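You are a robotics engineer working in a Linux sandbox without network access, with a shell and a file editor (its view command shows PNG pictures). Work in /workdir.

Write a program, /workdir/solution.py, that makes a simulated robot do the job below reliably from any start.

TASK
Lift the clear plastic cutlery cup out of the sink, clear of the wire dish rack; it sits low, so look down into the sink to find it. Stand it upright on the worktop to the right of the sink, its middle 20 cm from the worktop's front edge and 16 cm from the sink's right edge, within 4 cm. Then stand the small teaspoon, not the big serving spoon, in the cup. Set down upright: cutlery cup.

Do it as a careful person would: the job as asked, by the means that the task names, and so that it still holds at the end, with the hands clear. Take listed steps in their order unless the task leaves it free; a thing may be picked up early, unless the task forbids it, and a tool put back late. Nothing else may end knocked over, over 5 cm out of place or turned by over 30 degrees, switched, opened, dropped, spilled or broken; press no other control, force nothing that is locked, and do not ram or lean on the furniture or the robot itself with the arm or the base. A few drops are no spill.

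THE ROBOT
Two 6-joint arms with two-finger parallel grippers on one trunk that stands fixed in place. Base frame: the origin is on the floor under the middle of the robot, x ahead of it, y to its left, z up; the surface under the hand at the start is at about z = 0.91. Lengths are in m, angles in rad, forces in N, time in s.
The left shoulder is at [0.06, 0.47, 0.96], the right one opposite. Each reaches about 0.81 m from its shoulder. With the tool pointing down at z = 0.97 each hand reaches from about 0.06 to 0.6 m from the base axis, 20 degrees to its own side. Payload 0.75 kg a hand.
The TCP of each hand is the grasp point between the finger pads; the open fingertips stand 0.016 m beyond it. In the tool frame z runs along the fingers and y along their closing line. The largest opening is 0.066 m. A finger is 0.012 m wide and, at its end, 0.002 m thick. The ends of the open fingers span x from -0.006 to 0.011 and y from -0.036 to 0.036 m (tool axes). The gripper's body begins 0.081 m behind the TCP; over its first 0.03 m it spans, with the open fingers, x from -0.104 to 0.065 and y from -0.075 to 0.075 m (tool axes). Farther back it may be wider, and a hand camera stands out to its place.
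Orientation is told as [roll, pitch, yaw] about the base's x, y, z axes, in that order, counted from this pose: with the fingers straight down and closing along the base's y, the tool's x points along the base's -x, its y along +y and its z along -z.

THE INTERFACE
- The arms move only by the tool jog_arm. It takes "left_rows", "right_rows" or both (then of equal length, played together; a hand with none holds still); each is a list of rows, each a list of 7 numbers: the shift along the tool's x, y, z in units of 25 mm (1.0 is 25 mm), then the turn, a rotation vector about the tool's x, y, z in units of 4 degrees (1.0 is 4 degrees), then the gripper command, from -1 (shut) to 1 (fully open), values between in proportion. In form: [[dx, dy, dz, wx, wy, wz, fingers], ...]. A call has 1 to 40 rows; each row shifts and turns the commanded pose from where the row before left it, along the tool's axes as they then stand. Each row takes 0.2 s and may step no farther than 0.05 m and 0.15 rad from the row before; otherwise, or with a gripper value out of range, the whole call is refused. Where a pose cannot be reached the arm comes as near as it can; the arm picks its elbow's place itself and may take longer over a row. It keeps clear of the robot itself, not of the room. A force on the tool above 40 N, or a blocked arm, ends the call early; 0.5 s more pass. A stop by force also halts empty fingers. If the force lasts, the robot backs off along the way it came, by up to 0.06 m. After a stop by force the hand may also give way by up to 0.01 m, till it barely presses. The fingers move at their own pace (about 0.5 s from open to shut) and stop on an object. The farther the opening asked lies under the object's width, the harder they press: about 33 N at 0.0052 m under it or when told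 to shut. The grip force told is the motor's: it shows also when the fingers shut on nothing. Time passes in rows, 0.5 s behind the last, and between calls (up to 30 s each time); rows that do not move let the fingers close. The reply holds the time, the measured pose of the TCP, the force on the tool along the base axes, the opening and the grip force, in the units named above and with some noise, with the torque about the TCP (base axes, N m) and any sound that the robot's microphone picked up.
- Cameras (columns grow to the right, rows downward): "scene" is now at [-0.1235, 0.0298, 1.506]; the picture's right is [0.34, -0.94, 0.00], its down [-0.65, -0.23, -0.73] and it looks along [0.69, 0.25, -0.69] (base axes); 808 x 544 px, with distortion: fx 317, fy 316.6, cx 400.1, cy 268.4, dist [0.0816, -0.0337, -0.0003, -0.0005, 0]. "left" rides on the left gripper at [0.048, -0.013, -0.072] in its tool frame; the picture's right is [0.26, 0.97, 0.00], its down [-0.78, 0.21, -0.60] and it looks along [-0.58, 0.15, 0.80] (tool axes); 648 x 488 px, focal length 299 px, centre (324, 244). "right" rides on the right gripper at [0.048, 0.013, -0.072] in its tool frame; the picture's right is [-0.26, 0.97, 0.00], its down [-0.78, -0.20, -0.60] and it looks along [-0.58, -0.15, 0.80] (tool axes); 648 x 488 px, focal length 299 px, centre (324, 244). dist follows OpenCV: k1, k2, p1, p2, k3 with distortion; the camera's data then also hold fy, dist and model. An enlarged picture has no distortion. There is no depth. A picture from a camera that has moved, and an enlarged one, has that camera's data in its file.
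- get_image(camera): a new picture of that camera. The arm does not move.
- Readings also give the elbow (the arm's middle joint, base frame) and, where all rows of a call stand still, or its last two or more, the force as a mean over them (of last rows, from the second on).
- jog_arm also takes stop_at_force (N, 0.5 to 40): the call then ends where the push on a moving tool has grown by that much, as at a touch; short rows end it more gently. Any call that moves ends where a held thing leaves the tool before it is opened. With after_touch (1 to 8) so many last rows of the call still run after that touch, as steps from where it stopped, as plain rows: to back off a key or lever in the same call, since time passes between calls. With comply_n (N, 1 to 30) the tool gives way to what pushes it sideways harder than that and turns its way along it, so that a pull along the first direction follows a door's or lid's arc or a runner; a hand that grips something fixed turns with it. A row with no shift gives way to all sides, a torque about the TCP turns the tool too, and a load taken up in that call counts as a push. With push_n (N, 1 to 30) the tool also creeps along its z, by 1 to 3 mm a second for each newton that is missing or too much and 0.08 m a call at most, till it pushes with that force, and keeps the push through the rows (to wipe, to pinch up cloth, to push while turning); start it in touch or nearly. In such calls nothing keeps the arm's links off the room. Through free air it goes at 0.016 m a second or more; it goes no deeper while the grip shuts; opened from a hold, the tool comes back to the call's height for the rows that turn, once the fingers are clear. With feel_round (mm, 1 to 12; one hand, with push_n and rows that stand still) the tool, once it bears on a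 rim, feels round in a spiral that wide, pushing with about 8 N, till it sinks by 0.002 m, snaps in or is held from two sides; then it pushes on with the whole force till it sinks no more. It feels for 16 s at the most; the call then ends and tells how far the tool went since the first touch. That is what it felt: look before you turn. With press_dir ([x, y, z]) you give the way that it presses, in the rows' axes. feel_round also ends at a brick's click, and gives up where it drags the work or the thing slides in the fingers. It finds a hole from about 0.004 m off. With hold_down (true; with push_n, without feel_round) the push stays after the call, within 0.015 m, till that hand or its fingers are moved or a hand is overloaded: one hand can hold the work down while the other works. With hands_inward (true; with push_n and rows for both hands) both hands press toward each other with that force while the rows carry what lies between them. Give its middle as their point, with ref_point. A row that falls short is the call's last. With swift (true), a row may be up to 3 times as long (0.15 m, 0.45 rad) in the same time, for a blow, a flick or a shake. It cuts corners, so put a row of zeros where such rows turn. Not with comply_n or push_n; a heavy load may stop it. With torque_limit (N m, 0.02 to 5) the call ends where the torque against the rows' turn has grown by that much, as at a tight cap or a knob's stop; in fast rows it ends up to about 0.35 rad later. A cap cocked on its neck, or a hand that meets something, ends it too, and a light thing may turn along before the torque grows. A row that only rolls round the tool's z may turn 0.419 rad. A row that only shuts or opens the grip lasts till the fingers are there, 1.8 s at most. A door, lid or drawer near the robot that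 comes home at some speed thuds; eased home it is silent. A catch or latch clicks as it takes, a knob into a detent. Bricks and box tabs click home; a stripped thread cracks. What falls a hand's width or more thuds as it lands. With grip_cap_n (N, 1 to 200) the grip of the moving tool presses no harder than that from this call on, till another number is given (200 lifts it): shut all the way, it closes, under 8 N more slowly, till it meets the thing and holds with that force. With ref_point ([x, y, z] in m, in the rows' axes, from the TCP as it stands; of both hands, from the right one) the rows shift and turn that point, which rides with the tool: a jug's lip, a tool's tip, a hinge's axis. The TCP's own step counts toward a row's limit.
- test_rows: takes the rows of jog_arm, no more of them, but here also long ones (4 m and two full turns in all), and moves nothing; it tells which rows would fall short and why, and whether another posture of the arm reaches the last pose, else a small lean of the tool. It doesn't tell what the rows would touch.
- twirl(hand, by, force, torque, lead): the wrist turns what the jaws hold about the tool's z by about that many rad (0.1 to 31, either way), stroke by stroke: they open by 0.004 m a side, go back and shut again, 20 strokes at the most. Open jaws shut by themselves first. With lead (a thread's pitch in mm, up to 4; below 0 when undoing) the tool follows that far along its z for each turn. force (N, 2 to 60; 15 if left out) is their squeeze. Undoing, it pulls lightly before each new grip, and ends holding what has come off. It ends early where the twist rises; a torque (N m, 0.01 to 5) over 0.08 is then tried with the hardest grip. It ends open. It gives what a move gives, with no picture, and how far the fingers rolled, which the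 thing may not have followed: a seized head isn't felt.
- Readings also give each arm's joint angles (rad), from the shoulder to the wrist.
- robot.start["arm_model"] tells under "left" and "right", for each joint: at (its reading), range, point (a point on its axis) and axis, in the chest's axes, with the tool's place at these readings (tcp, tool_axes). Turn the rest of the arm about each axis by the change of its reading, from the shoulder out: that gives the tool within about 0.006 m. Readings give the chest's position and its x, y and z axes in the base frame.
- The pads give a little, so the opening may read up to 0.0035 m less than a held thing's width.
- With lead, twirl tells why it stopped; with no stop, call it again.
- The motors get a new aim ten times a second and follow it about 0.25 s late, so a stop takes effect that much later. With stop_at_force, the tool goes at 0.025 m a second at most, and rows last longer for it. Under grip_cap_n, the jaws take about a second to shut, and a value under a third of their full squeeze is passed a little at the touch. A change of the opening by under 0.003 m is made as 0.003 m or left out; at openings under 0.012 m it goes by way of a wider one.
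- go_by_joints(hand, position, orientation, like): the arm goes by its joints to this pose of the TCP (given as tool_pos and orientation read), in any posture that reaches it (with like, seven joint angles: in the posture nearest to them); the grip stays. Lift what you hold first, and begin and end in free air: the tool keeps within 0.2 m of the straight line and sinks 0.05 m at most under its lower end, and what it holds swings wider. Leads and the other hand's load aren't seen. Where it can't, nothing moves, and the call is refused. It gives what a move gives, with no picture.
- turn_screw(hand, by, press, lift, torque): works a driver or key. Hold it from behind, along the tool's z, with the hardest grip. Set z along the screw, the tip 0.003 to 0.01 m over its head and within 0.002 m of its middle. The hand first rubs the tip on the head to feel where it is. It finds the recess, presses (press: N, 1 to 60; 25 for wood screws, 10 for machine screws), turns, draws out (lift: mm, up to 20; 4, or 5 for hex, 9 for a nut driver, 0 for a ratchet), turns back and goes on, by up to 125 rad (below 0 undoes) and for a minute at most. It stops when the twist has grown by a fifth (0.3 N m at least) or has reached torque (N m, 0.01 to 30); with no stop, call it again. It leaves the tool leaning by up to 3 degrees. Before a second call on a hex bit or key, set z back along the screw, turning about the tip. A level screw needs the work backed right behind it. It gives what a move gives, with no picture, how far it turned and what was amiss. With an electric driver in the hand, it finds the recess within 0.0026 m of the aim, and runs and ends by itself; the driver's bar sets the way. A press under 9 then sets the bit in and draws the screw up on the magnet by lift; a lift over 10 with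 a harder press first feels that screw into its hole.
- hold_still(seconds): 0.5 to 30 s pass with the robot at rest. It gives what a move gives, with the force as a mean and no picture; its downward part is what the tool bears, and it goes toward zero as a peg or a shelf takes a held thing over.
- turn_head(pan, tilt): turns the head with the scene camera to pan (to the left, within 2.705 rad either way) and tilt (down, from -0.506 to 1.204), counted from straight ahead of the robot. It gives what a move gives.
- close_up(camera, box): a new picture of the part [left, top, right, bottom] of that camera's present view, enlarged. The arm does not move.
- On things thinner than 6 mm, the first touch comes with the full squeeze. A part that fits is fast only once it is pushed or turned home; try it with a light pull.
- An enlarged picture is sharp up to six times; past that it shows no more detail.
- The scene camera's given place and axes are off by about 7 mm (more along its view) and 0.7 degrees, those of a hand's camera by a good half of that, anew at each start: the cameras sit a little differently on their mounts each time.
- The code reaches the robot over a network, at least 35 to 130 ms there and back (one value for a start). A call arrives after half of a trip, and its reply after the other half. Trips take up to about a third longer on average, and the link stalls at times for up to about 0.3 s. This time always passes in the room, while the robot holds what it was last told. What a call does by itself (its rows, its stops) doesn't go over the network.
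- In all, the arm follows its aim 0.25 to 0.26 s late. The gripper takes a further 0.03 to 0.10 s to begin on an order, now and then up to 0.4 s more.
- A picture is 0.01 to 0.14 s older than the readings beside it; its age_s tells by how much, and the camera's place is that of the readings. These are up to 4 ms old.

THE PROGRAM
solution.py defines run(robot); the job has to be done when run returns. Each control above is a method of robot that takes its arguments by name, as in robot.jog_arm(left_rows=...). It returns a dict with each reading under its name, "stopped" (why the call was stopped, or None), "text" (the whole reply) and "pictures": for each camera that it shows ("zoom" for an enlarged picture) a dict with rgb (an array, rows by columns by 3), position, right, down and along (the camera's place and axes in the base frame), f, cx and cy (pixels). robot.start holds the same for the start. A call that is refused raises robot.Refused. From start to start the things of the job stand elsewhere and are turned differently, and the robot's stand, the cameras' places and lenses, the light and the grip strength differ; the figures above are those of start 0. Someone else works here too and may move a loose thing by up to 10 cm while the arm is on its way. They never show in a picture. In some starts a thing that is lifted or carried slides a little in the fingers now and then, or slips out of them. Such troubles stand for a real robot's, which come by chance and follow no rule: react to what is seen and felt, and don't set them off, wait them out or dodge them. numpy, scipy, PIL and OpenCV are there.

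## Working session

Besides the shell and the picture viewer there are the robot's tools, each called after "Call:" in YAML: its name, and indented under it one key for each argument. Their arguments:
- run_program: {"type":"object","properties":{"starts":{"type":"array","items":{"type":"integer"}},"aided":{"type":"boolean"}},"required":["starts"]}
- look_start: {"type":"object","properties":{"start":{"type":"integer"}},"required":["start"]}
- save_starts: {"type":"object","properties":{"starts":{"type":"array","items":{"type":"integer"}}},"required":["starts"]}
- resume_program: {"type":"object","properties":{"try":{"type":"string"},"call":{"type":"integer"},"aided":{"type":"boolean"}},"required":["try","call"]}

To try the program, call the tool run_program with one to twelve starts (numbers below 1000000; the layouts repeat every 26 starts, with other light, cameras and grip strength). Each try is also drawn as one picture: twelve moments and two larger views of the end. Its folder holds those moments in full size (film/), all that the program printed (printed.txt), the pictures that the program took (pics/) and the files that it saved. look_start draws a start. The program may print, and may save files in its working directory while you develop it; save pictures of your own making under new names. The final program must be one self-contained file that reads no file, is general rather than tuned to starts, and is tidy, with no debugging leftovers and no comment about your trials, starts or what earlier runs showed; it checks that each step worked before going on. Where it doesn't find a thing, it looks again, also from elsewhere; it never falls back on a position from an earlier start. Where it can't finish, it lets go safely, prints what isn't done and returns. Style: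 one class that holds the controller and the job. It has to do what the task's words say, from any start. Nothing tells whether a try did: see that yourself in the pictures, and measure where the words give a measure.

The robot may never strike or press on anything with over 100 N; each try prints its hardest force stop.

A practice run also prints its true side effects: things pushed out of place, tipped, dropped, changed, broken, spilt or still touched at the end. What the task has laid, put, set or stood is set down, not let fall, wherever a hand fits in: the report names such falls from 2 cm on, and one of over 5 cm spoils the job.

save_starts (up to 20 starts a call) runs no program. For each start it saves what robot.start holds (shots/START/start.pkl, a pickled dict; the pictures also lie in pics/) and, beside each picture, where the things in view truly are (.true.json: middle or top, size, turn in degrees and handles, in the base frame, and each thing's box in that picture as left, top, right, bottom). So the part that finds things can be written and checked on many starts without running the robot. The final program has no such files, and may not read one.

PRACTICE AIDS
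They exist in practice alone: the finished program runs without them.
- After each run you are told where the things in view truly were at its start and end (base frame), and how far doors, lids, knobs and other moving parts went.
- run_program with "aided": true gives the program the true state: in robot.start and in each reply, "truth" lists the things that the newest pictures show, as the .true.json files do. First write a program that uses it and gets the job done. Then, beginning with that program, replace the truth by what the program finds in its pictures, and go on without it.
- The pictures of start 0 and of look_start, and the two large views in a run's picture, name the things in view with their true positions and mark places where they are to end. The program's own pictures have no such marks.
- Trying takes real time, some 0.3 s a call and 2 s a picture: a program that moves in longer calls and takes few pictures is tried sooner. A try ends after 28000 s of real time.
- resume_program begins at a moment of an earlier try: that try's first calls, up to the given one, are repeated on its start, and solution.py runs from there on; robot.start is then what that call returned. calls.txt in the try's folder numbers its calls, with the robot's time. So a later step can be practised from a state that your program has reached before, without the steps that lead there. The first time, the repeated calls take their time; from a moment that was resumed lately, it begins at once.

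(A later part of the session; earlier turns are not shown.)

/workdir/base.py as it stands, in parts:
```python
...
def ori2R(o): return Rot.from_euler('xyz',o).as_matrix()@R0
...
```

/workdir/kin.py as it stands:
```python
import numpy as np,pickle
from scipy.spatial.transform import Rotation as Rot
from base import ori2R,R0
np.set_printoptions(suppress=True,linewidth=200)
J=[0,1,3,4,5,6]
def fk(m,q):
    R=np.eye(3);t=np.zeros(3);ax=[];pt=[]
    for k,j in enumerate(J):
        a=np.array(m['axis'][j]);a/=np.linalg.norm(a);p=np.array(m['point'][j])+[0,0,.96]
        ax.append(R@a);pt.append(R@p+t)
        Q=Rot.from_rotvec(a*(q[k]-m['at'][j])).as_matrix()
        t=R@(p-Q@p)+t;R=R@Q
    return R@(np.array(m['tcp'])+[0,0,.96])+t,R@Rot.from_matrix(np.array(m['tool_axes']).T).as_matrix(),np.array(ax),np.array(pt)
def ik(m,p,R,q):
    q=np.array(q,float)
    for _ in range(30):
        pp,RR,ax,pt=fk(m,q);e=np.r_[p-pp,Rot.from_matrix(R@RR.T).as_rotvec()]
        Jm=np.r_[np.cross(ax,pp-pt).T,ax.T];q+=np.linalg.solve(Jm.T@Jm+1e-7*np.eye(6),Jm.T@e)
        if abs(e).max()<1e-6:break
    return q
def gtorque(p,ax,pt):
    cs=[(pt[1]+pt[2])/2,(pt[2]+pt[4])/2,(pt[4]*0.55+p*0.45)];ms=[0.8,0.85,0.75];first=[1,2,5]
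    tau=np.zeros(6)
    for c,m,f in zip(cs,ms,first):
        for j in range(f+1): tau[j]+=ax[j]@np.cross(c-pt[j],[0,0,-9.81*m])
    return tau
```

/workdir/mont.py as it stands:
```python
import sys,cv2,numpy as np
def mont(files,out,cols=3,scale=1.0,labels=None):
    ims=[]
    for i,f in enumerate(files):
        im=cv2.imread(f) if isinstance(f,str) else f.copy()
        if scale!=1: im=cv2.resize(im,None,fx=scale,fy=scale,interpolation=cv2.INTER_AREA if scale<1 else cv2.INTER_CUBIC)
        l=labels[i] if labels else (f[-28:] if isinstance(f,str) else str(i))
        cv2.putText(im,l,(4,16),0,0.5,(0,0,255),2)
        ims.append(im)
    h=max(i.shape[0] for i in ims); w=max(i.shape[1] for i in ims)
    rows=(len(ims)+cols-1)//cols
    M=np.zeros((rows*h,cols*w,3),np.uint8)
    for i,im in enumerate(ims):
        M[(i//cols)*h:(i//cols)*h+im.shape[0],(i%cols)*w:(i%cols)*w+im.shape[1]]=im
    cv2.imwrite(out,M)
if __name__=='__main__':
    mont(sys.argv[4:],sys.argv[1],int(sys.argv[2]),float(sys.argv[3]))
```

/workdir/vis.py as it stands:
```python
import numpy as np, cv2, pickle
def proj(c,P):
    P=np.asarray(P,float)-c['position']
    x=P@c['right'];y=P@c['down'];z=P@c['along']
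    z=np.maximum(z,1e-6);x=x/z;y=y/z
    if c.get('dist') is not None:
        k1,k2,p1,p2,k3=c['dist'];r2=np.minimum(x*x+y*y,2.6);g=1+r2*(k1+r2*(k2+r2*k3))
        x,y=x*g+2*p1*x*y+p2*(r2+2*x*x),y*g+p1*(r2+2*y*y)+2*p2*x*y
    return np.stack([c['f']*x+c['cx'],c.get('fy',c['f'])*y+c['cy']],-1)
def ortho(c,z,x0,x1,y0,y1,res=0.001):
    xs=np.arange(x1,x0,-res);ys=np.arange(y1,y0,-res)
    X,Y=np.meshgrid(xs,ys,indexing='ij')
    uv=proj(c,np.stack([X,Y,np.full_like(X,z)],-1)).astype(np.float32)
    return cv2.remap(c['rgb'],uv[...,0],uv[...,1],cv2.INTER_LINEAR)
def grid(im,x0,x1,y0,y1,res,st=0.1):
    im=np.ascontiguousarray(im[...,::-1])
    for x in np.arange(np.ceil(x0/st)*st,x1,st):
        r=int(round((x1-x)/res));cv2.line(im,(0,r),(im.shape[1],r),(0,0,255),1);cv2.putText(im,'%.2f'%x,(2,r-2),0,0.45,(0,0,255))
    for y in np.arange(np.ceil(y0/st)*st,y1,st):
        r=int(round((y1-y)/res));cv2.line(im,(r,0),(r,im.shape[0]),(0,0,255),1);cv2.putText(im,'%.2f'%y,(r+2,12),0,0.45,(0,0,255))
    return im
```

```bash
cd /workdir; python3 - <<'E'
from kin import *
for run in ('runs/005_start0','runs/005_start7'):
  m,out=pickle.load(open(run+'/log.pkl','rb'))
  pq=None
  for k,(qc,r) in enumerate(out):
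    qm=ik(m,np.array(r['left_tool_pos']),ori2R(r['left_orientation']),qc)
    p,R,ax,pt=fk(m,qm)
    qm=np.array(r['left_joint angles'])[J]
    if k%18==0: print('tau',gtorque(p,ax,pt).round(2))
    Jm=np.r_[np.cross(ax,p-pt).T,ax.T]; tau=Jm.T@np.r_[r['left_ft_force'],r['left_moment']]
    if run[-1]=='0' or k%18 in (0,3,10,16): print(k%18,np.sign(qc-pq).astype(int) if pq is not None else '',np.degrees(qm-qc).round(2),tau.round(2))
    pq=qc
E
```

```text
tau [ 0.    5.54  3.45 -0.   -0.    0.  ]
0  [ 0.21  0.36 -0.44  0.11  0.57  0.35] [ 0.44 -2.6  -2.52  0.27 -0.19 -0.01]
1 [ 1  1  1 -1 -1 -1] [-0.2   0.06 -0.05  0.18  0.19  0.02] [-0.32 -2.05 -2.02 -0.08 -0.09 -0.01]
2 [ 1  1  1 -1 -1 -1] [-0.21  0.05 -0.06  0.02  0.2   0.32] [-0.14 -2.34 -2.33 -0.   -0.13  0.07]
3 [ 1  1  1 -1 -1 -1] [-0.4  -0.08  0.04  0.49  0.1  -0.19] [-0.12 -2.56 -2.32  0.03 -0.03  0.05]
4 [-1 -1 -1  1  1  1] [ 0.19  0.62  0.85 -0.09 -0.6  -0.37] [ 0.21  0.66  1.14  0.03  0.21 -0.05]
5 [-1 -1 -1  1  1  1] [ 0.2   1.44  0.92  0.01 -0.33 -0.04] [ 0.48  2.32  3.6   0.16  1.13 -0.06]
6 [-1 -1 -1  1  1  1] [ 0.21  2.14  0.65 -0.12  0.   -0.28] [ 0.12  3.11  2.62 -0.06 -0.07 -0.04]
7 [-1 -1 -1  1  1  1] [ 0.11  2.27  0.72 -0.02 -0.24 -0.24] [ 0.43  3.39  2.48  0.06 -0.31 -0.06]
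8 [-1 -1 -1  1  1  1] [ 0.18  2.34  0.67 -0.08 -0.02 -0.25] [ 0.1   3.27  2.23 -0.07 -0.44 -0.03]
9 [-1 -1 -1  1  1  1] [ 0.31  2.23  0.74 -0.21 -0.15 -0.15] [-0.08  3.39  2.3  -0.2  -0.43 -0.04]
10 [-1 -1 -1  1  1  1] [ 0.32  2.13  0.76 -0.11  0.07 -0.27] [ 0.29  3.07  1.57  0.11 -0.78  0.02]
11 [ 1  1  1 -1 -1 -1] [-0.21  1.32  0.06  0.07 -0.04  0.14] [-0.02 -0.7  -3.25  0.13 -2.    0.01]
12 [ 1  1  1 -1 -1 -1] [-0.22  0.62 -0.36  0.2   0.38  0.27] [-0.15 -1.93 -3.09  0.05 -0.98  0.01]
13 [ 1  1  1 -1 -1 -1] [-0.29  0.15 -0.14  0.21  0.45  0.22] [-0.33 -2.41 -2.04 -0.06  0.1   0.02]
14 [ 1  1  1 -1 -1 -1] [-0.13 -0.15  0.13  0.17  0.    0.24] [-0.83 -2.12 -2.16 -0.33 -0.19  0.03]
15 [ 1  1  1 -1 -1 -1] [-0.09  0.06 -0.28  0.18  0.47  0.25] [-0.35 -2.56 -2.37 -0.1  -0.05  0.04]
16 [ 1  1  1 -1 -1 -1] [-0.33 -0.18  0.22  0.31 -0.03  0.32] [-0.35 -2.2  -1.92 -0.07  0.02  0.03]
17 [0 0 0 0 0 0] [-0.1   0.17  0.34  0.08 -0.15  0.15] [-0.42 -0.83  0.85 -0.1   1.07  0.05]
tau [ 0.    6.58  3.76 -0.19  0.29 -0.  ]
0 [-1  1 -1  1 -1 -1] [ 0.1   0.28  0.78 -0.11  0.51  0.  ] [ 0.96  0.82  5.39 -0.44  3.97 -0.01]
1 [-1  1 -1  1 -1 -1] [-0.01  0.21  0.85  0.05  0.4  -0.1 ] [ 1.23  0.87  4.87 -0.34  3.61 -0.02]
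2 [-1  1 -1  1 -1 -1] [ 0.12  0.2   0.86 -0.02  0.3   0.03] [ 1.48  1.01  4.67 -0.21  3.44 -0.01]
3 [-1  1 -1  1 -1 -1] [ 0.13  0.07  1.05 -0.26  0.49 -0.02] [ 1.43  1.05  4.99 -0.3   3.67 -0.02]
4 [ 1 -1  1 -1  1  1] [-0.16  0.77  0.35 -0.02 -0.39 -0.2 ] [-0.6  -1.79 -3.24  0.34 -1.93  0.04]
5 [ 1 -1  1 -1  1  1] [-0.29  1.47 -0.07  0.28 -0.17 -0.21] [-1.68 -1.21 -4.21  0.11 -3.01  0.  ]
6 [ 1 -1  1 -1  1  1] [-0.19  2.17 -0.36 -0.05  0.33  0.  ] [-0.97  0.36 -1.65 -0.05 -1.63  0.02]
7 [ 1 -1  1 -1  1  1] [-0.26  2.7  -0.26  0.24 -0.08 -0.3 ] [-1.63  0.17 -5.43  0.22 -4.41  0.  ]
8 [ 1 -1  1 -1  1  1] [-0.16  2.37  0.18  0.08 -0.09 -0.31] [-0.85  1.25 -2.19  0.03 -2.36 -0.02]
9 [ 1 -1  1 -1  1  1] [-0.28  2.26  0.34  0.38 -0.51 -0.72] [-1.17  0.2  -5.3   0.29 -4.24  0.02]
10 [ 1 -1  1 -1  1  1] [-0.18  2.39  0.16  0.05 -0.4  -0.22] [-1.8   0.54 -4.81 -0.02 -4.11 -0.01]
11 [-1  1 -1  1 -1 -1] [ 0.12  1.69  0.86 -0.25  0.41 -0.09] [ 0.23  3.51  4.28 -0.58  1.98 -0.07]
12 [-1  1 -1  1 -1 -1] [ 0.24  0.99  1.04 -0.26  0.14 -0.02] [ 1.13  1.89  4.14 -0.19  2.62  0.02]
13 [-1  1 -1  1 -1 -1] [ 0.2   0.29  0.94 -0.33  0.21  0.22] [ 1.74  1.14  5.32 -0.18  3.8  -0.02]
14 [-1  1 -1  1 -1 -1] [ 0.1   0.28  0.78 -0.34  0.51  0.12] [ 1.46  2.05  6.12 -0.36  4.07 -0.  ]
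15 [-1  1 -1  1 -1 -1] [ 0.11  0.38  0.74 -0.12  0.52  0.02] [ 1.37  0.8   4.99 -0.31  3.76 -0.02]
16 [-1  1 -1  1 -1 -1] [ 0.01  0.37  0.75 -0.02  0.53 -0.09] [ 1.84  1.16  5.23 -0.26  3.83 -0.07]
17 [0 0 0 0 0 0] [ 0.01  0.37  0.63 -0.02  0.13 -0.09] [ 1.41  0.67  3.58 -0.14  2.64 -0.06]
tau [ 0.    5.1   3.12 -0.07 -0.24  0.  ]
0 [-1 -1 -1 -1  1  1] [ 0.11  2.05  0.72  0.23 -0.33 -0.39] [ 0.04  2.63  1.92 -0.11 -0.83 -0.06]
1 [-1 -1 -1  1 -1 -1] [ 0.18  1.95  0.85 -0.18  0.31  0.14] [ 0.14  2.11  0.77 -0.06 -0.58  0.06]
2 [-1 -1 -1  1 -1 -1] [ 0.19  1.91  0.86 -0.19  0.38  0.21] [ 0.34  2.61  1.9  -0.1  -0.14  0.08]
3 [-1 -1 -1  1 -1 -1] [ 0.09  1.75  1.16 -0.09 -0.    0.1 ] [ 0.21  2.78  2.03 -0.16 -0.19  0.09]
4 [ 1  1  1 -1  1  1] [-0.09  1.05  0.34 -0.19 -0.53 -0.2 ] [-0.74 -0.58 -3.6  -0.01 -2.39 -0.06]
5 [ 1  1  1 -1  1  1] [ 0.01  0.35  0.05 -0.06 -0.32 -0.15] [-0.43 -1.22 -2.32  0.05 -1.06 -0.04]
6 [ 1  1  1 -1  1  1] [ 0.11 -0.07  0.26 -0.05 -0.39 -0.11] [-0.34 -1.78 -1.75  0.02 -0.31 -0.09]
7 [ 1  1  1 -1  1  1] [-0.02 -0.37  0.42 -0.1  -0.69 -0.29] [ 0.02 -1.56 -1.88  0.21 -0.49 -0.05]
8 [ 1  1  1 -1  1  1] [-0.43 -0.78  0.12  0.32 -1.33 -0.76] [-0.5  -1.67 -1.85 -0.03 -0.33 -0.06]
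9 [ 1  1  1 -1  1  1] [-0.61 -1.19  1.03  0.62 -2.03 -0.49] [-0.28 -1.64 -1.75  0.   -0.31 -0.05]
10 [ 1  1  1 -1  1  1] [-1.2  -1.89  0.44  1.32 -2.73 -1.07] [-0.37 -1.66 -1.74 -0.03 -0.2  -0.06]
11 [-1 -1 -1  1 -1 -1] [-0.79 -1.19  1.14  0.9  -2.31 -0.6 ] [ 0.23  0.67  1.19 -0.03  0.59  0.09]
12 [-1 -1 -1  1 -1 -1] [-0.89 -0.49  1.61  0.95 -2.42 -1.1 ] [-0.1   1.96  2.27 -0.28  0.45  0.06]
13 [-1 -1 -1  1 -1 -1] [-0.93 -0.19  1.85  0.93 -2.63 -1.09] [ 0.33  2.1   1.01 -0.03 -0.48  0.08]
14 [-1 -1 -1  1 -1 -1] [-1.21 -0.35  2.21  1.32 -2.62 -1.08] [ 0.08  2.4   1.85 -0.19 -0.08  0.13]
15 [-1 -1 -1  1 -1 -1] [-1.14 -0.57  2.34  1.14 -2.72 -1.07] [ 0.22  2.2   0.98 -0.07 -0.46  0.06]
16 [-1 -1 -1  1 -1 -1] [-1.3  -0.39  2.06  1.24 -2.48 -1.05] [-0.07  2.21  1.68 -0.29 -0.17  0.11]
17 [0 0 0 0 0 0] [-1.3  -0.39  1.83  1.36 -2.48 -1.05] [ 0.1   2.    1.14 -0.16 -0.51  0.08]
tau [ 0.    6.58  3.98  0.01  0.62 -0.  ]
0 [ 1  1  1 -1 -1 -1] [-0.03  0.28 -0.04 -2.14  0.29  2.28] [-0.2  -3.86 -3.65  0.   -1.25  0.03]
1 [ 1 -1  1  1  1 -1] [-0.16  0.98  0.18 -0.38 -0.13  0.29] [-0.55 -1.38 -3.26 -0.03 -1.61  0.  ]
2 [ 1 -1  1  1  1 -1] [-0.23  1.68 -0.01  1.22 -0.14 -1.24] [ 0.46  0.56 -2.86 -0.01 -1.52 -0.02]
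3 [ 1 -1  1  1  1 -1] [-0.24  2.38 -0.13  0.63 -0.21 -0.95] [ 0.29  2.52 -2.71 -0.05 -1.6  -0.06]
4 [-1  1 -1 -1 -1  1] [ 0.06  1.68  0.51  1.45  0.66 -1.42] [-0.08  3.42  4.43 -0.01  1.92 -0.01]
5 [-1  1 -1 -1 -1  1] [ 0.07  0.98  0.46  0.43  0.56 -0.51] [ 0.69  1.3   4.37 -0.01  2.15 -0.05]
6 [-1  1 -1 -1 -1  1] [-0.03  0.28  0.88  3.65  0.57 -3.9 ] [-0.16 -0.32  3.93 -0.01  2.05 -0.01]
7 [-1  1 -1 -1 -1  1] [ 0.27  0.21  0.77 -0.69  0.64  0.49] [-0.21 -1.36  3.25  0.01  1.76  0.01]
8 [-1  1 -1 -1 -1  1] [ 0.22  0.31  0.67 -0.74  0.88  1.06] [-0.39 -0.53  3.93  0.06  2.01  0.05]
9 [-1  1 -1 -1 -1  1] [ 0.12  0.3   0.8   1.22  0.67 -1.42] [ 0.02  0.17  4.38 -0.04  2.14 -0.05]
10 [-1  1 -1 -1 -1  1] [ 0.13  0.29  0.7   1.35  0.79 -1.43] [-1.09 -0.73  3.87  0.01  1.98  0.03]
11 [ 1 -1  1  1  1 -1] [-0.22  0.99 -0.    0.65  0.15 -0.62] [ 0.5  -0.56 -0.73 -0.03 -0.5  -0.04]
12 [ 1 -1  1  1  1 -1] [-0.18  1.69 -0.24 -0.74 -0.03  0.37] [ 0.17  0.37 -2.87 -0.02 -1.5  -0.01]
13 [ 1 -1  1  1  1 -1] [-0.13  2.39 -0.2  -0.75 -0.05  1.01] [ 0.    1.87 -3.2  -0.   -1.7   0.01]
14 [ 1 -1  1  1  1 -1] [-0.26  2.69 -0.21  1.01 -0.06 -0.93] [ 1.25  2.57 -3.05  0.02 -1.71 -0.02]
15 [ 1 -1  1  1  1 -1] [-0.27  2.7  -0.34  0.25  0.16 -0.51] [ 0.5   2.29 -3.44 -0.03 -1.89 -0.04]
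16 [ 1 -1  1  1  1 -1] [-0.34  2.71 -0.12  1.85 -0.31 -2.1 ] [ 0.15  2.2  -3.32 -0.06 -1.78 -0.07]
17 [0 0 0 0 0 0] [-0.23  2.6  -0.01  1.56 -0.25 -1.82] [-1.26  2.74 -1.49 -0.03 -1.02  0.03]
tau [ 0.    5.55  3.45 -0.   -0.01 -0.  ]
0  [ 0.22  0.36 -0.26  0.    0.45  0.53] [ 0.29 -2.5  -2.47  0.23 -0.2  -0.  ]
3 [ 1  1 -1  1 -1  1] [-0.22  0.15  0.98 -0.09  0.38 -0.43] [ 0.    1.58  5.19 -0.25  3.44 -0.04]
10 [-1 -1  1 -1  1 -1] [ 0.21  2.01 -0.25  0.11 -0.34  0.23] [ 0.34 -0.6  -5.07  0.14 -3.69  0.02]
16 [ 1  1 -1  1 -1  1] [-0.21  0.34  0.57 -0.2   0.59 -0.36] [-0.12  1.26  4.76 -0.2   3.23 -0.  ]
tau [ 0.    6.59  3.76 -0.18  0.29  0.  ]
0 [-1  1 -1  1 -1 -1] [ 0.22  0.39  0.55 -0.63  0.62  0.7 ] [ 1.23  1.15  5.1  -0.32  3.67 -0.01]
3 [ 1  1 -1  1  1  1] [-0.16  0.18  1.16 -0.32 -0.51 -0.08] [ 0.81  1.23  4.93 -0.58  3.22 -0.08]
10 [-1 -1  1 -1 -1 -1] [ 0.04  2.1   0.27  0.34  0.21 -0.17] [-1.14 -0.71 -5.58  0.38 -3.64  0.09]
16 [ 1  1 -1  1  1  1] [ 0.02  0.37  0.58 -0.83  0.13  0.39] [ 1.47  1.64  5.41 -0.45  3.32 -0.09]
tau [ 0.    5.08  3.12 -0.07 -0.23 -0.  ]
0 [-1 -1 -1 -1  1  1] [ 0.12  1.82  0.84  0.13 -0.39 -0.38] [ 0.25  2.24  1.12  0.07 -1.13 -0.1 ]
3 [ 1 -1  1  1  1  1] [-0.72  1.52  0.86 -0.54 -2.09 -0.48] [-0.68  0.09 -3.98 -0.09 -2.67  0.04]
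10 [-1  1 -1 -1 -1 -1] [-0.41  0.45  0.66 -0.34 -0.62 -0.56] [ 0.48  0.92  4.03  0.14  2.56 -0.02]
16 [ 1 -1  1  1  1  1] [-0.6   1.85  0.24 -0.87 -1.5  -0.87] [-0.66  0.16 -4.   -0.15 -2.96  0.05]
tau [0.   6.58 3.98 0.01 0.62 0.  ]
0 [ 1  1  1 -1 -1 -1] [-0.03  0.28 -0.09 -1.84  0.68  1.81] [ 0.11 -2.84 -2.92 -0.03 -0.95 -0.02]
3 [-1 -1  1  1  1  1] [ 0.07  2.32 -0.01 -0.62 -0.05  0.75] [-0.57  0.96 -3.41  0.06 -1.78  0.09]
10 [ 1  1 -1 -1 -1 -1] [-0.13  0.4   0.76 -1.22  0.44  1.41] [-0.42 -0.59  2.64 -0.04  1.43 -0.04]
16 [-1 -1  1  1  1  1] [ 0.17  2.43  0.    0.2  -0.04 -0.45] [ 0.82  2.1  -2.92 -0.09 -1.7  -0.12]
```

```bash
cd /workdir
python3 - <<'E'
from vis import *
from mont import mont
V,Rs,ps,P,ob=pickle.load(open('ba.pkl','rb'))
def cam(i):
    c=dict(V[i]);c['position']=ps[i];c['right'],c['down'],c['along']=Rs[i].T;c['cx']-=.5;c['cy']-=.5;return c
m=(abs(P[:,0]-.471)<.03)&(abs(P[:,1]-.169)<.03)&(P[:,2]<.7)
print(np.sort(P[m,2]).round(4), P[m].mean(0))
a=(0.40,0.54,0.09,0.23)
ims=[]
for z in (0.762,0.66):
  for i in (3,4,5,10):
    ims.append(grid(ortho(cam(i),z,*a,0.0003),*a,0.0003,0.02))
mont(ims,'v/a.png',4)
E
```

```text
[0.657  0.6577 0.6579 0.6583 0.6585 0.6586 0.6592 0.6592 0.6592 0.6595
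 0.6595 0.6595 0.6595 0.6596 0.6596 0.6596 0.6597 0.6597 0.6597 0.6598
 0.6598 0.6598 0.6599 0.6599 0.66   0.6601 0.6602 0.6603 0.6604 0.6605
 0.6605 0.6605 0.6605 0.6605 0.6605 0.6605 0.6605 0.6606 0.6606 0.6606
 0.6606 0.6607 0.6607 0.6607 0.6608 0.6608 0.6608 0.6608 0.6608 0.6608
 0.6608 0.6609 0.6609 0.6609 0.6609 0.6609 0.6609 0.6609 0.661  0.661
 0.661  0.661  0.6611 0.6611 0.6611 0.6611 0.6611 0.6611 0.6611 0.6611
 0.6611 0.6611 0.6611 0.6612 0.6612 0.6612 0.6613 0.6613 0.6614 0.6614
 0.6614 0.6615 0.6615 0.6615 0.6615 0.6615 0.6616 0.6616 0.6616 0.6617
 0.6617 0.6617 0.6617 0.6618 0.6618 0.6618 0.6618 0.6618 0.6619 0.6619
 0.662  0.6621 0.6621 0.6621 0.6622 0.6622 0.6622 0.6622 0.6622 0.6622
 0.6622 0.6626 0.6637 0.6643 0.6648 0.6661 0.667  0.6675 0.674  0.6783] [0.47483565 0.17045326 0.66127365]
```

View /workdir/v/a.png

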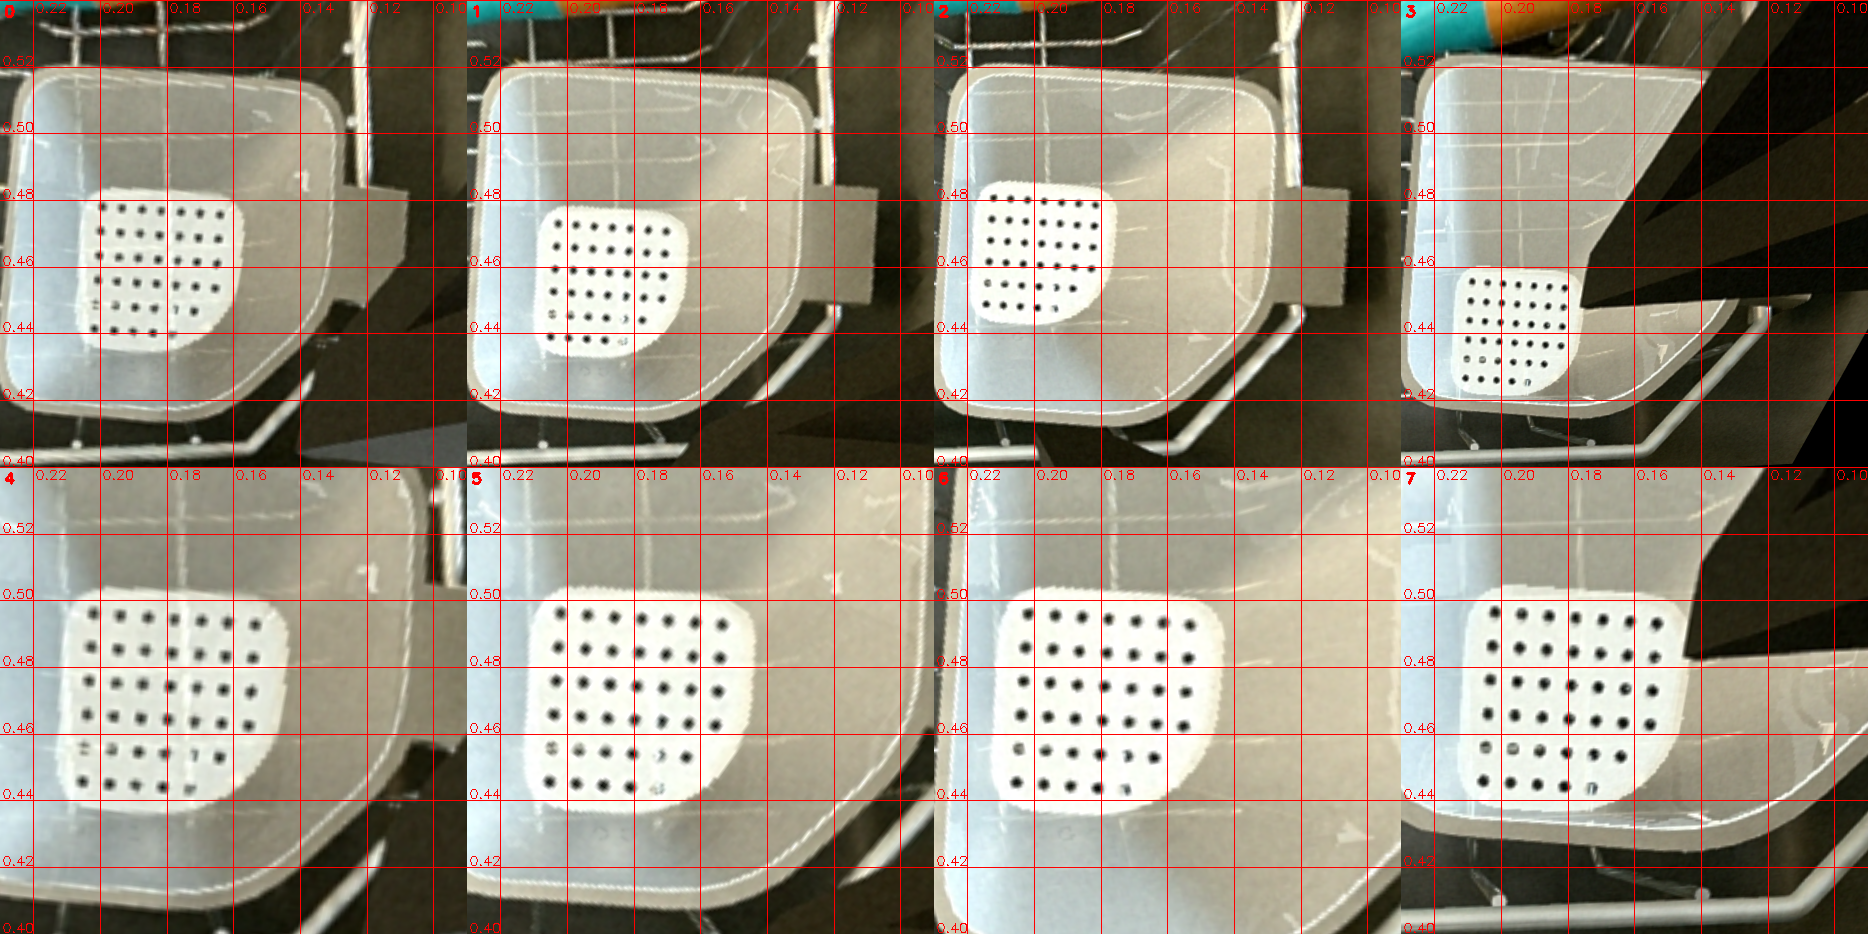

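```bash
cd /workdir; python3 - <<'E'
import cv2,numpy as np
from mont import mont
ims=[]
for h,s in (('right',4),('right',6),('left',4),('left',7)):
    im=cv2.imread(f'shots/{s}/pics/000_{h}.png')
    im=(255*(im/255.)**0.5).astype(np.uint8)
    ims.append(cv2.resize(im[125:285,160:480],None,fx=2.5,fy=2.5,interpolation=cv2.INTER_CUBIC))
mont(ims,'v/a.png',2)
E
```

```text
(no output)
```

View /workdir/v/a.png

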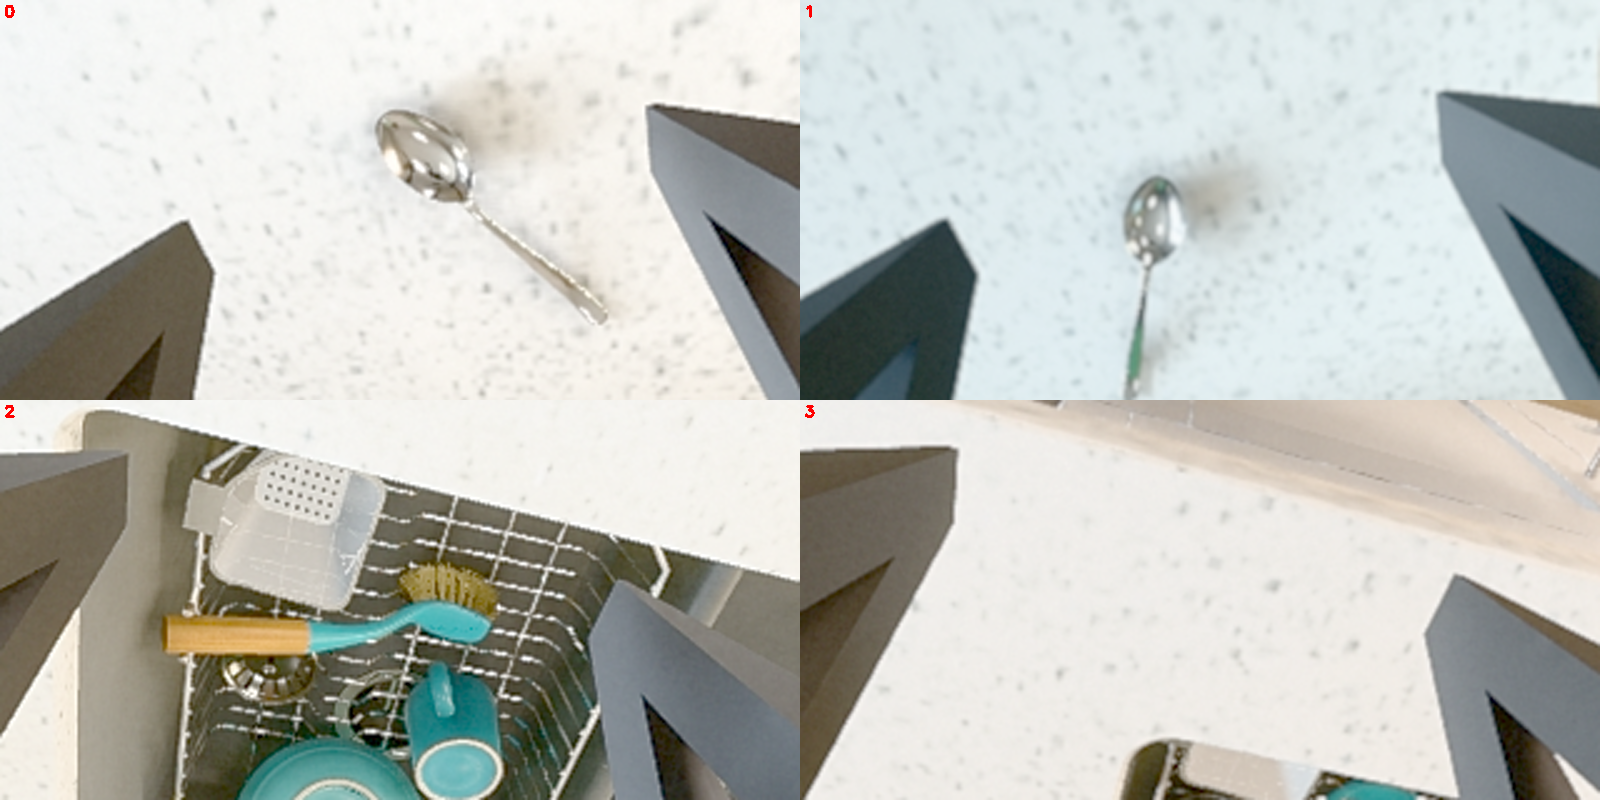

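```bash
cd /workdir; cat > tips.py <<'E'
import numpy as np,cv2,pickle
from base import ori2R
np.set_printoptions(suppress=True,linewidth=200)
def corners(rgb,hand):
    g=cv2.cvtColor(rgb,cv2.COLOR_RGB2GRAY)
    if hand=='left': g=g[:,::-1]
    out=[]
    for (x0,x1,y0,y1),dirs in (((150,290,160,270),(-77,-10)),((380,520,115,225),(-132,165))):
        c=cv2.resize(g[y0:y1,x0:x1],None,fx=3,fy=3,interpolation=cv2.INTER_CUBIC)
        t,m=cv2.threshold(c,0,1,cv2.THRESH_BINARY_INV|cv2.THRESH_OTSU)
        n,l,st,_=cv2.connectedComponentsWithStats(m); k=1+st[1:,4].argmax(); v,u=np.nonzero(l==k)
        for a in np.radians(dirs):
            s=u*np.cos(a)+v*np.sin(a); w=s>s.max()-1
            out.append([(u[w].mean()+.5)/3+x0,(v[w].mean()+.5)/3+y0])
    out=np.array(out)
    if hand=='left': out[:,0]=648-out[:,0]
    return out
if __name__=='__main__':
  for h in ('right','left'):
    A=[]
    for s in range(26):
        d=pickle.load(open(f'shots/{s}/start.pkl','rb'));c=d['pictures'][h];uv=corners(c['rgb'],h)
        R=ori2R(d[h+'_orientation']);o=R.T@(c['position']-d[h+'_tool_pos']);M=R.T@np.array([c['right'],c['down'],c['along']]).T
        ray=(M@np.c_[(uv-[c['cx'],c['cy']])/c['f'],np.ones(4)].T).T
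        X=o+ray*((0.016-o[2])/ray[:,2:])
        A.append(X[:,:2].ravel()*1000); print(h,s,round(c['f']),(o*1000).round(1),A[-1].round(1),d[h+'_opening'])
    print(np.median(A,0).round(1),np.mean(A,0).round(1)); print(M.round(4))
E
python3 tips.py
```

```text
right 0 299 [ 49.1  13.2 -71.9] [  5.6 -35.4  -4.5 -35.3   5.8  33.8  -4.6  33.7] 0.0659
right 1 299 [ 48.9  13.3 -71.9] [ 14.8 -31.2   5.5 -31.   14.9  33.1   6.   32.9] 0.066
right 2 299 [ 47.8  12.6 -72.1] [ 11.3 -31.8   1.5 -31.6  11.7  35.7   1.9  35.6] 0.066
right 3 299 [ 48.2  12.3 -72. ] [  5.9 -30.8  -3.9 -30.6   6.5  37.7  -3.5  37.6] 0.066
right 4 299 [ 48.4  12.  -71.9] [  5.6 -30.7  -3.  -30.5   6.2  31.   -3.   31. ] 0.066
right 5 299 [ 48.8  12.6 -71.9] [ 11.1 -29.1   2.5 -28.9  10.5  31.9   1.5  31.6] 0.066
right 6 299 [ 48.4  13.4 -71.7] [  7.1 -34.4  -2.5 -34.4   7.9  31.6  -1.6  31.4] 0.0659
right 7 299 [ 47.9  13.3 -71.8] [18.2 -5.4 18.  -5.4  2.7 37.4 -7.1 37.3] 0.0659
right 8 299 [ 49.   12.4 -72. ] [ 10.4 -34.4  -2.6 -26.5  10.2  34.7  -0.1  34.5] 0.066
right 9 299 [ 48.6  12.4 -71.9] [  6.5 -33.   -3.4 -32.9   6.7  36.2  -3.5  36. ] 0.066
right 10 299 [ 48.6  12.3 -71.9] [18.8 -6.6 18.6 -6.5  9.4 32.7  0.  32.6] 0.066
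right 11 299 [ 48.8  13.2 -71.9] [ 10.8 -29.    1.4 -28.9  10.8  34.8   1.6  34.7] 0.0661
right 12 299 [ 48.8  13.3 -71.9] [  3.8 -29.   -5.8 -29.    4.2  37.6  -5.6  37.3] 0.066
right 13 299 [ 48.1  13.2 -72.2] [  8.9 -37.2  -0.6 -37.2   9.1  29.6  -0.4  29.3] 0.0661
right 14 299 [ 48.4  12.3 -71.8] [ 14.1 -34.8   3.9 -34.7  14.1  36.1   3.9  35.8] 0.066
right 15 299 [ 48.4  13.8 -71.9] [ 11.1 -29.8   1.6 -29.7  11.2  34.3   1.6  34.2] 0.0659
right 16 299 [ 48.7  12.6 -72.1] [  7.7 -38.7  -2.4 -38.5   8.2  30.7  -2.   30.6] 0.0661
right 17 299 [ 48.7  12.  -72. ] [18.7 -6.6 18.4 -6.5  7.  31.2 -2.1 31. ] 0.066
right 18 299 [ 46.8  11.6 -69.2] [17.9 -6.6 17.7 -6.5  5.6 27.7 -2.9 27.5] 0.066
right 19 299 [ 48.4  13.7 -71.5] [ 10.9 -30.2   2.1 -30.1  11.   33.6   1.7  33.4] 0.066
right 20 299 [ 48.3  12.4 -71.9] [  6.2 -33.7  -3.2 -33.6   6.5  32.3  -3.2  32.3] 0.066
right 21 299 [ 48.9  13.2 -72.3] [  8.2 -36.1  -1.5 -36.    8.5  31.4  -1.4  31.3] 0.0659
right 22 299 [ 48.1  12.3 -71.6] [  7.  -35.5  -2.5 -35.4   7.6  31.3  -2.1  31.3] 0.066
right 23 299 [ 48.   12.2 -72.2] [18.  -6.8 17.7 -6.7 23.8 21.9 13.4 20.3] 0.066
right 24 299 [ 47.7  12.6 -72.1] [  8.5 -30.7  -0.4 -30.6   8.2  30.9  -1.3  30.8] 0.066
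right 25 299 [ 49.  13. -72.] [  7.4 -32.7 -14.5 -34.8   7.9  35.1  -2.1  34.9] 0.066
[  9.7 -31.   -0.5 -30.6   8.2  32.9  -1.5  32.7] [ 10.6 -27.7   2.2 -27.4   9.1  32.9  -0.6  32.6]
[[-0.257  -0.775  -0.5773]
 [ 0.9664 -0.2063 -0.1533]
 [-0.0003 -0.5973  0.802 ]]
left 0 299 [ 48.4 -12.7 -73.4] [  0.1  12.4  -0.2  12.3  11.5 -37.4   0.7 -37.1] 0.0659
left 1 299 [ 48.5 -12.6 -73.4] [  4.3  11.    4.1  11.1   5.4 -19.9 -12.6 -17.1] 0.066
left 2 299 [ 48.2 -12.8 -73.4] [  7.5  29.9  -1.5  30.    7.3 -32.   -1.9 -31.7] 0.066
left 3 299 [ 48.4 -12.7 -73.3] [ 18.2  10.1  13.8   7.7  22.3 -22.4  -9.6 -17.6] 0.066
left 4 299 [ 48.1 -12.9 -73.7] [ 15.2   7.3  15.    7.2  14.9 -21.6 -11.4 -17.6] 0.066
left 5 299 [ 48.3 -12.9 -73.1] [  8.8  10.2   7.1   9.9   9.  -37.3  -0.7 -37.1] 0.066
left 6 299 [ 48.2 -12.8 -73.4] [  5.4  27.8  -5.8  14.4   5.3 -39.4  -4.4 -39.1] 0.0659
left 7 299 [ 48.4 -12.7 -73.5] [ 12.2  30.7   2.6  30.7  12.2 -34.5   2.7 -34.3] 0.0659
left 8 299 [ 48.1 -12.8 -73.5] [  3.7  36.4 -24.1  24.8   4.  -30.6  -5.5 -30.4] 0.066
left 9 299 [ 48.3 -12.7 -73.2] [  8.   28.6 -13.6  16.7   8.4 -35.9  -1.2 -35.9] 0.066
left 10 299 [ 48.1 -12.6 -73.7] [ 10.8  33.8  -3.8  13.4  11.3 -30.9   1.8 -30.8] 0.066
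left 11 299 [ 48.1 -13.1 -73.4] [  4.2  10.7   3.9  10.7   5.8 -35.1  -4.4 -34.9] 0.0661
left 12 299 [ 48.5 -12.8 -73.4] [  3.2  14.5  -4.   13.5  13.8 -34.6   4.2 -34.3] 0.066
left 13 299 [ 48.6 -12.6 -73.1] [  7.4  12.2   2.3  11.4  13.8 -36.8   2.7 -36.6] 0.0661
left 14 299 [ 47.9 -12.7 -73.2] [ 17.7   6.3  17.4   6.2  19.3 -22.1 -12.9 -17.4] 0.066
left 15 299 [ 48.6 -12.7 -73.6] [  8.8  35.2 -15.1  17.3   9.4 -36.9  -1.1 -36.8] 0.0659
left 16 299 [ 48.5 -13.2 -73.7] [ 13.7   8.1  11.8   8.3   2.3 -34.7  -7.7 -34.6] 0.0661
left 17 299 [ 48.3 -12.8 -73.5] [ 11.6  30.    2.2  29.9  11.2 -36.1   1.6 -35.9] 0.066
left 18 299 [ 48.2 -12.8 -73.7] [  9.2  34.2  -0.2  34.1   9.5 -30.    0.2 -29.9] 0.066
left 19 299 [ 48.4 -12.8 -73.3] [ 14.7  20.7  -5.2  14.1  11.2 -34.1   1.3 -33.8] 0.066
left 20 299 [ 48.4 -13.2 -73.4] [ 13.9  29.    3.9  28.9  14.1 -39.9   4.3 -39.7] 0.066
left 21 299 [ 48.6 -12.6 -73.3] [ 10.9  33.  -11.4  16.1  11.  -31.3   1.8 -31. ] 0.0659
left 22 299 [ 48.4 -12.6 -73.7] [ 10.2  34.3 -13.5  17.1  10.2 -30.3   0.7 -30.1] 0.066
left 23 299 [ 48.6 -12.7 -73.2] [  8.9  36.8 -10.9  16.    8.7 -39.4  -2.5 -39.2] 0.066
left 24 299 [ 48.6 -12.8 -73.2] [  1.9  12.7  -0.1  12.5   9.8 -34.8   0.1 -34.6] 0.066
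left 25 299 [ 48.2 -13.1 -73.4] [  7.3  31.5  -2.1  31.5   7.7 -34.3  -2.1 -34.1] 0.066
[  8.8  28.2  -0.2  14.3  10.  -34.5  -0.9 -34.3] [  9.1  22.6  -1.1  17.1  10.4 -32.8  -2.2 -32. ]
[[ 0.2556 -0.7745 -0.5787]
 [ 0.9668  0.2042  0.1538]
 [-0.0009 -0.5987  0.8009]]
```

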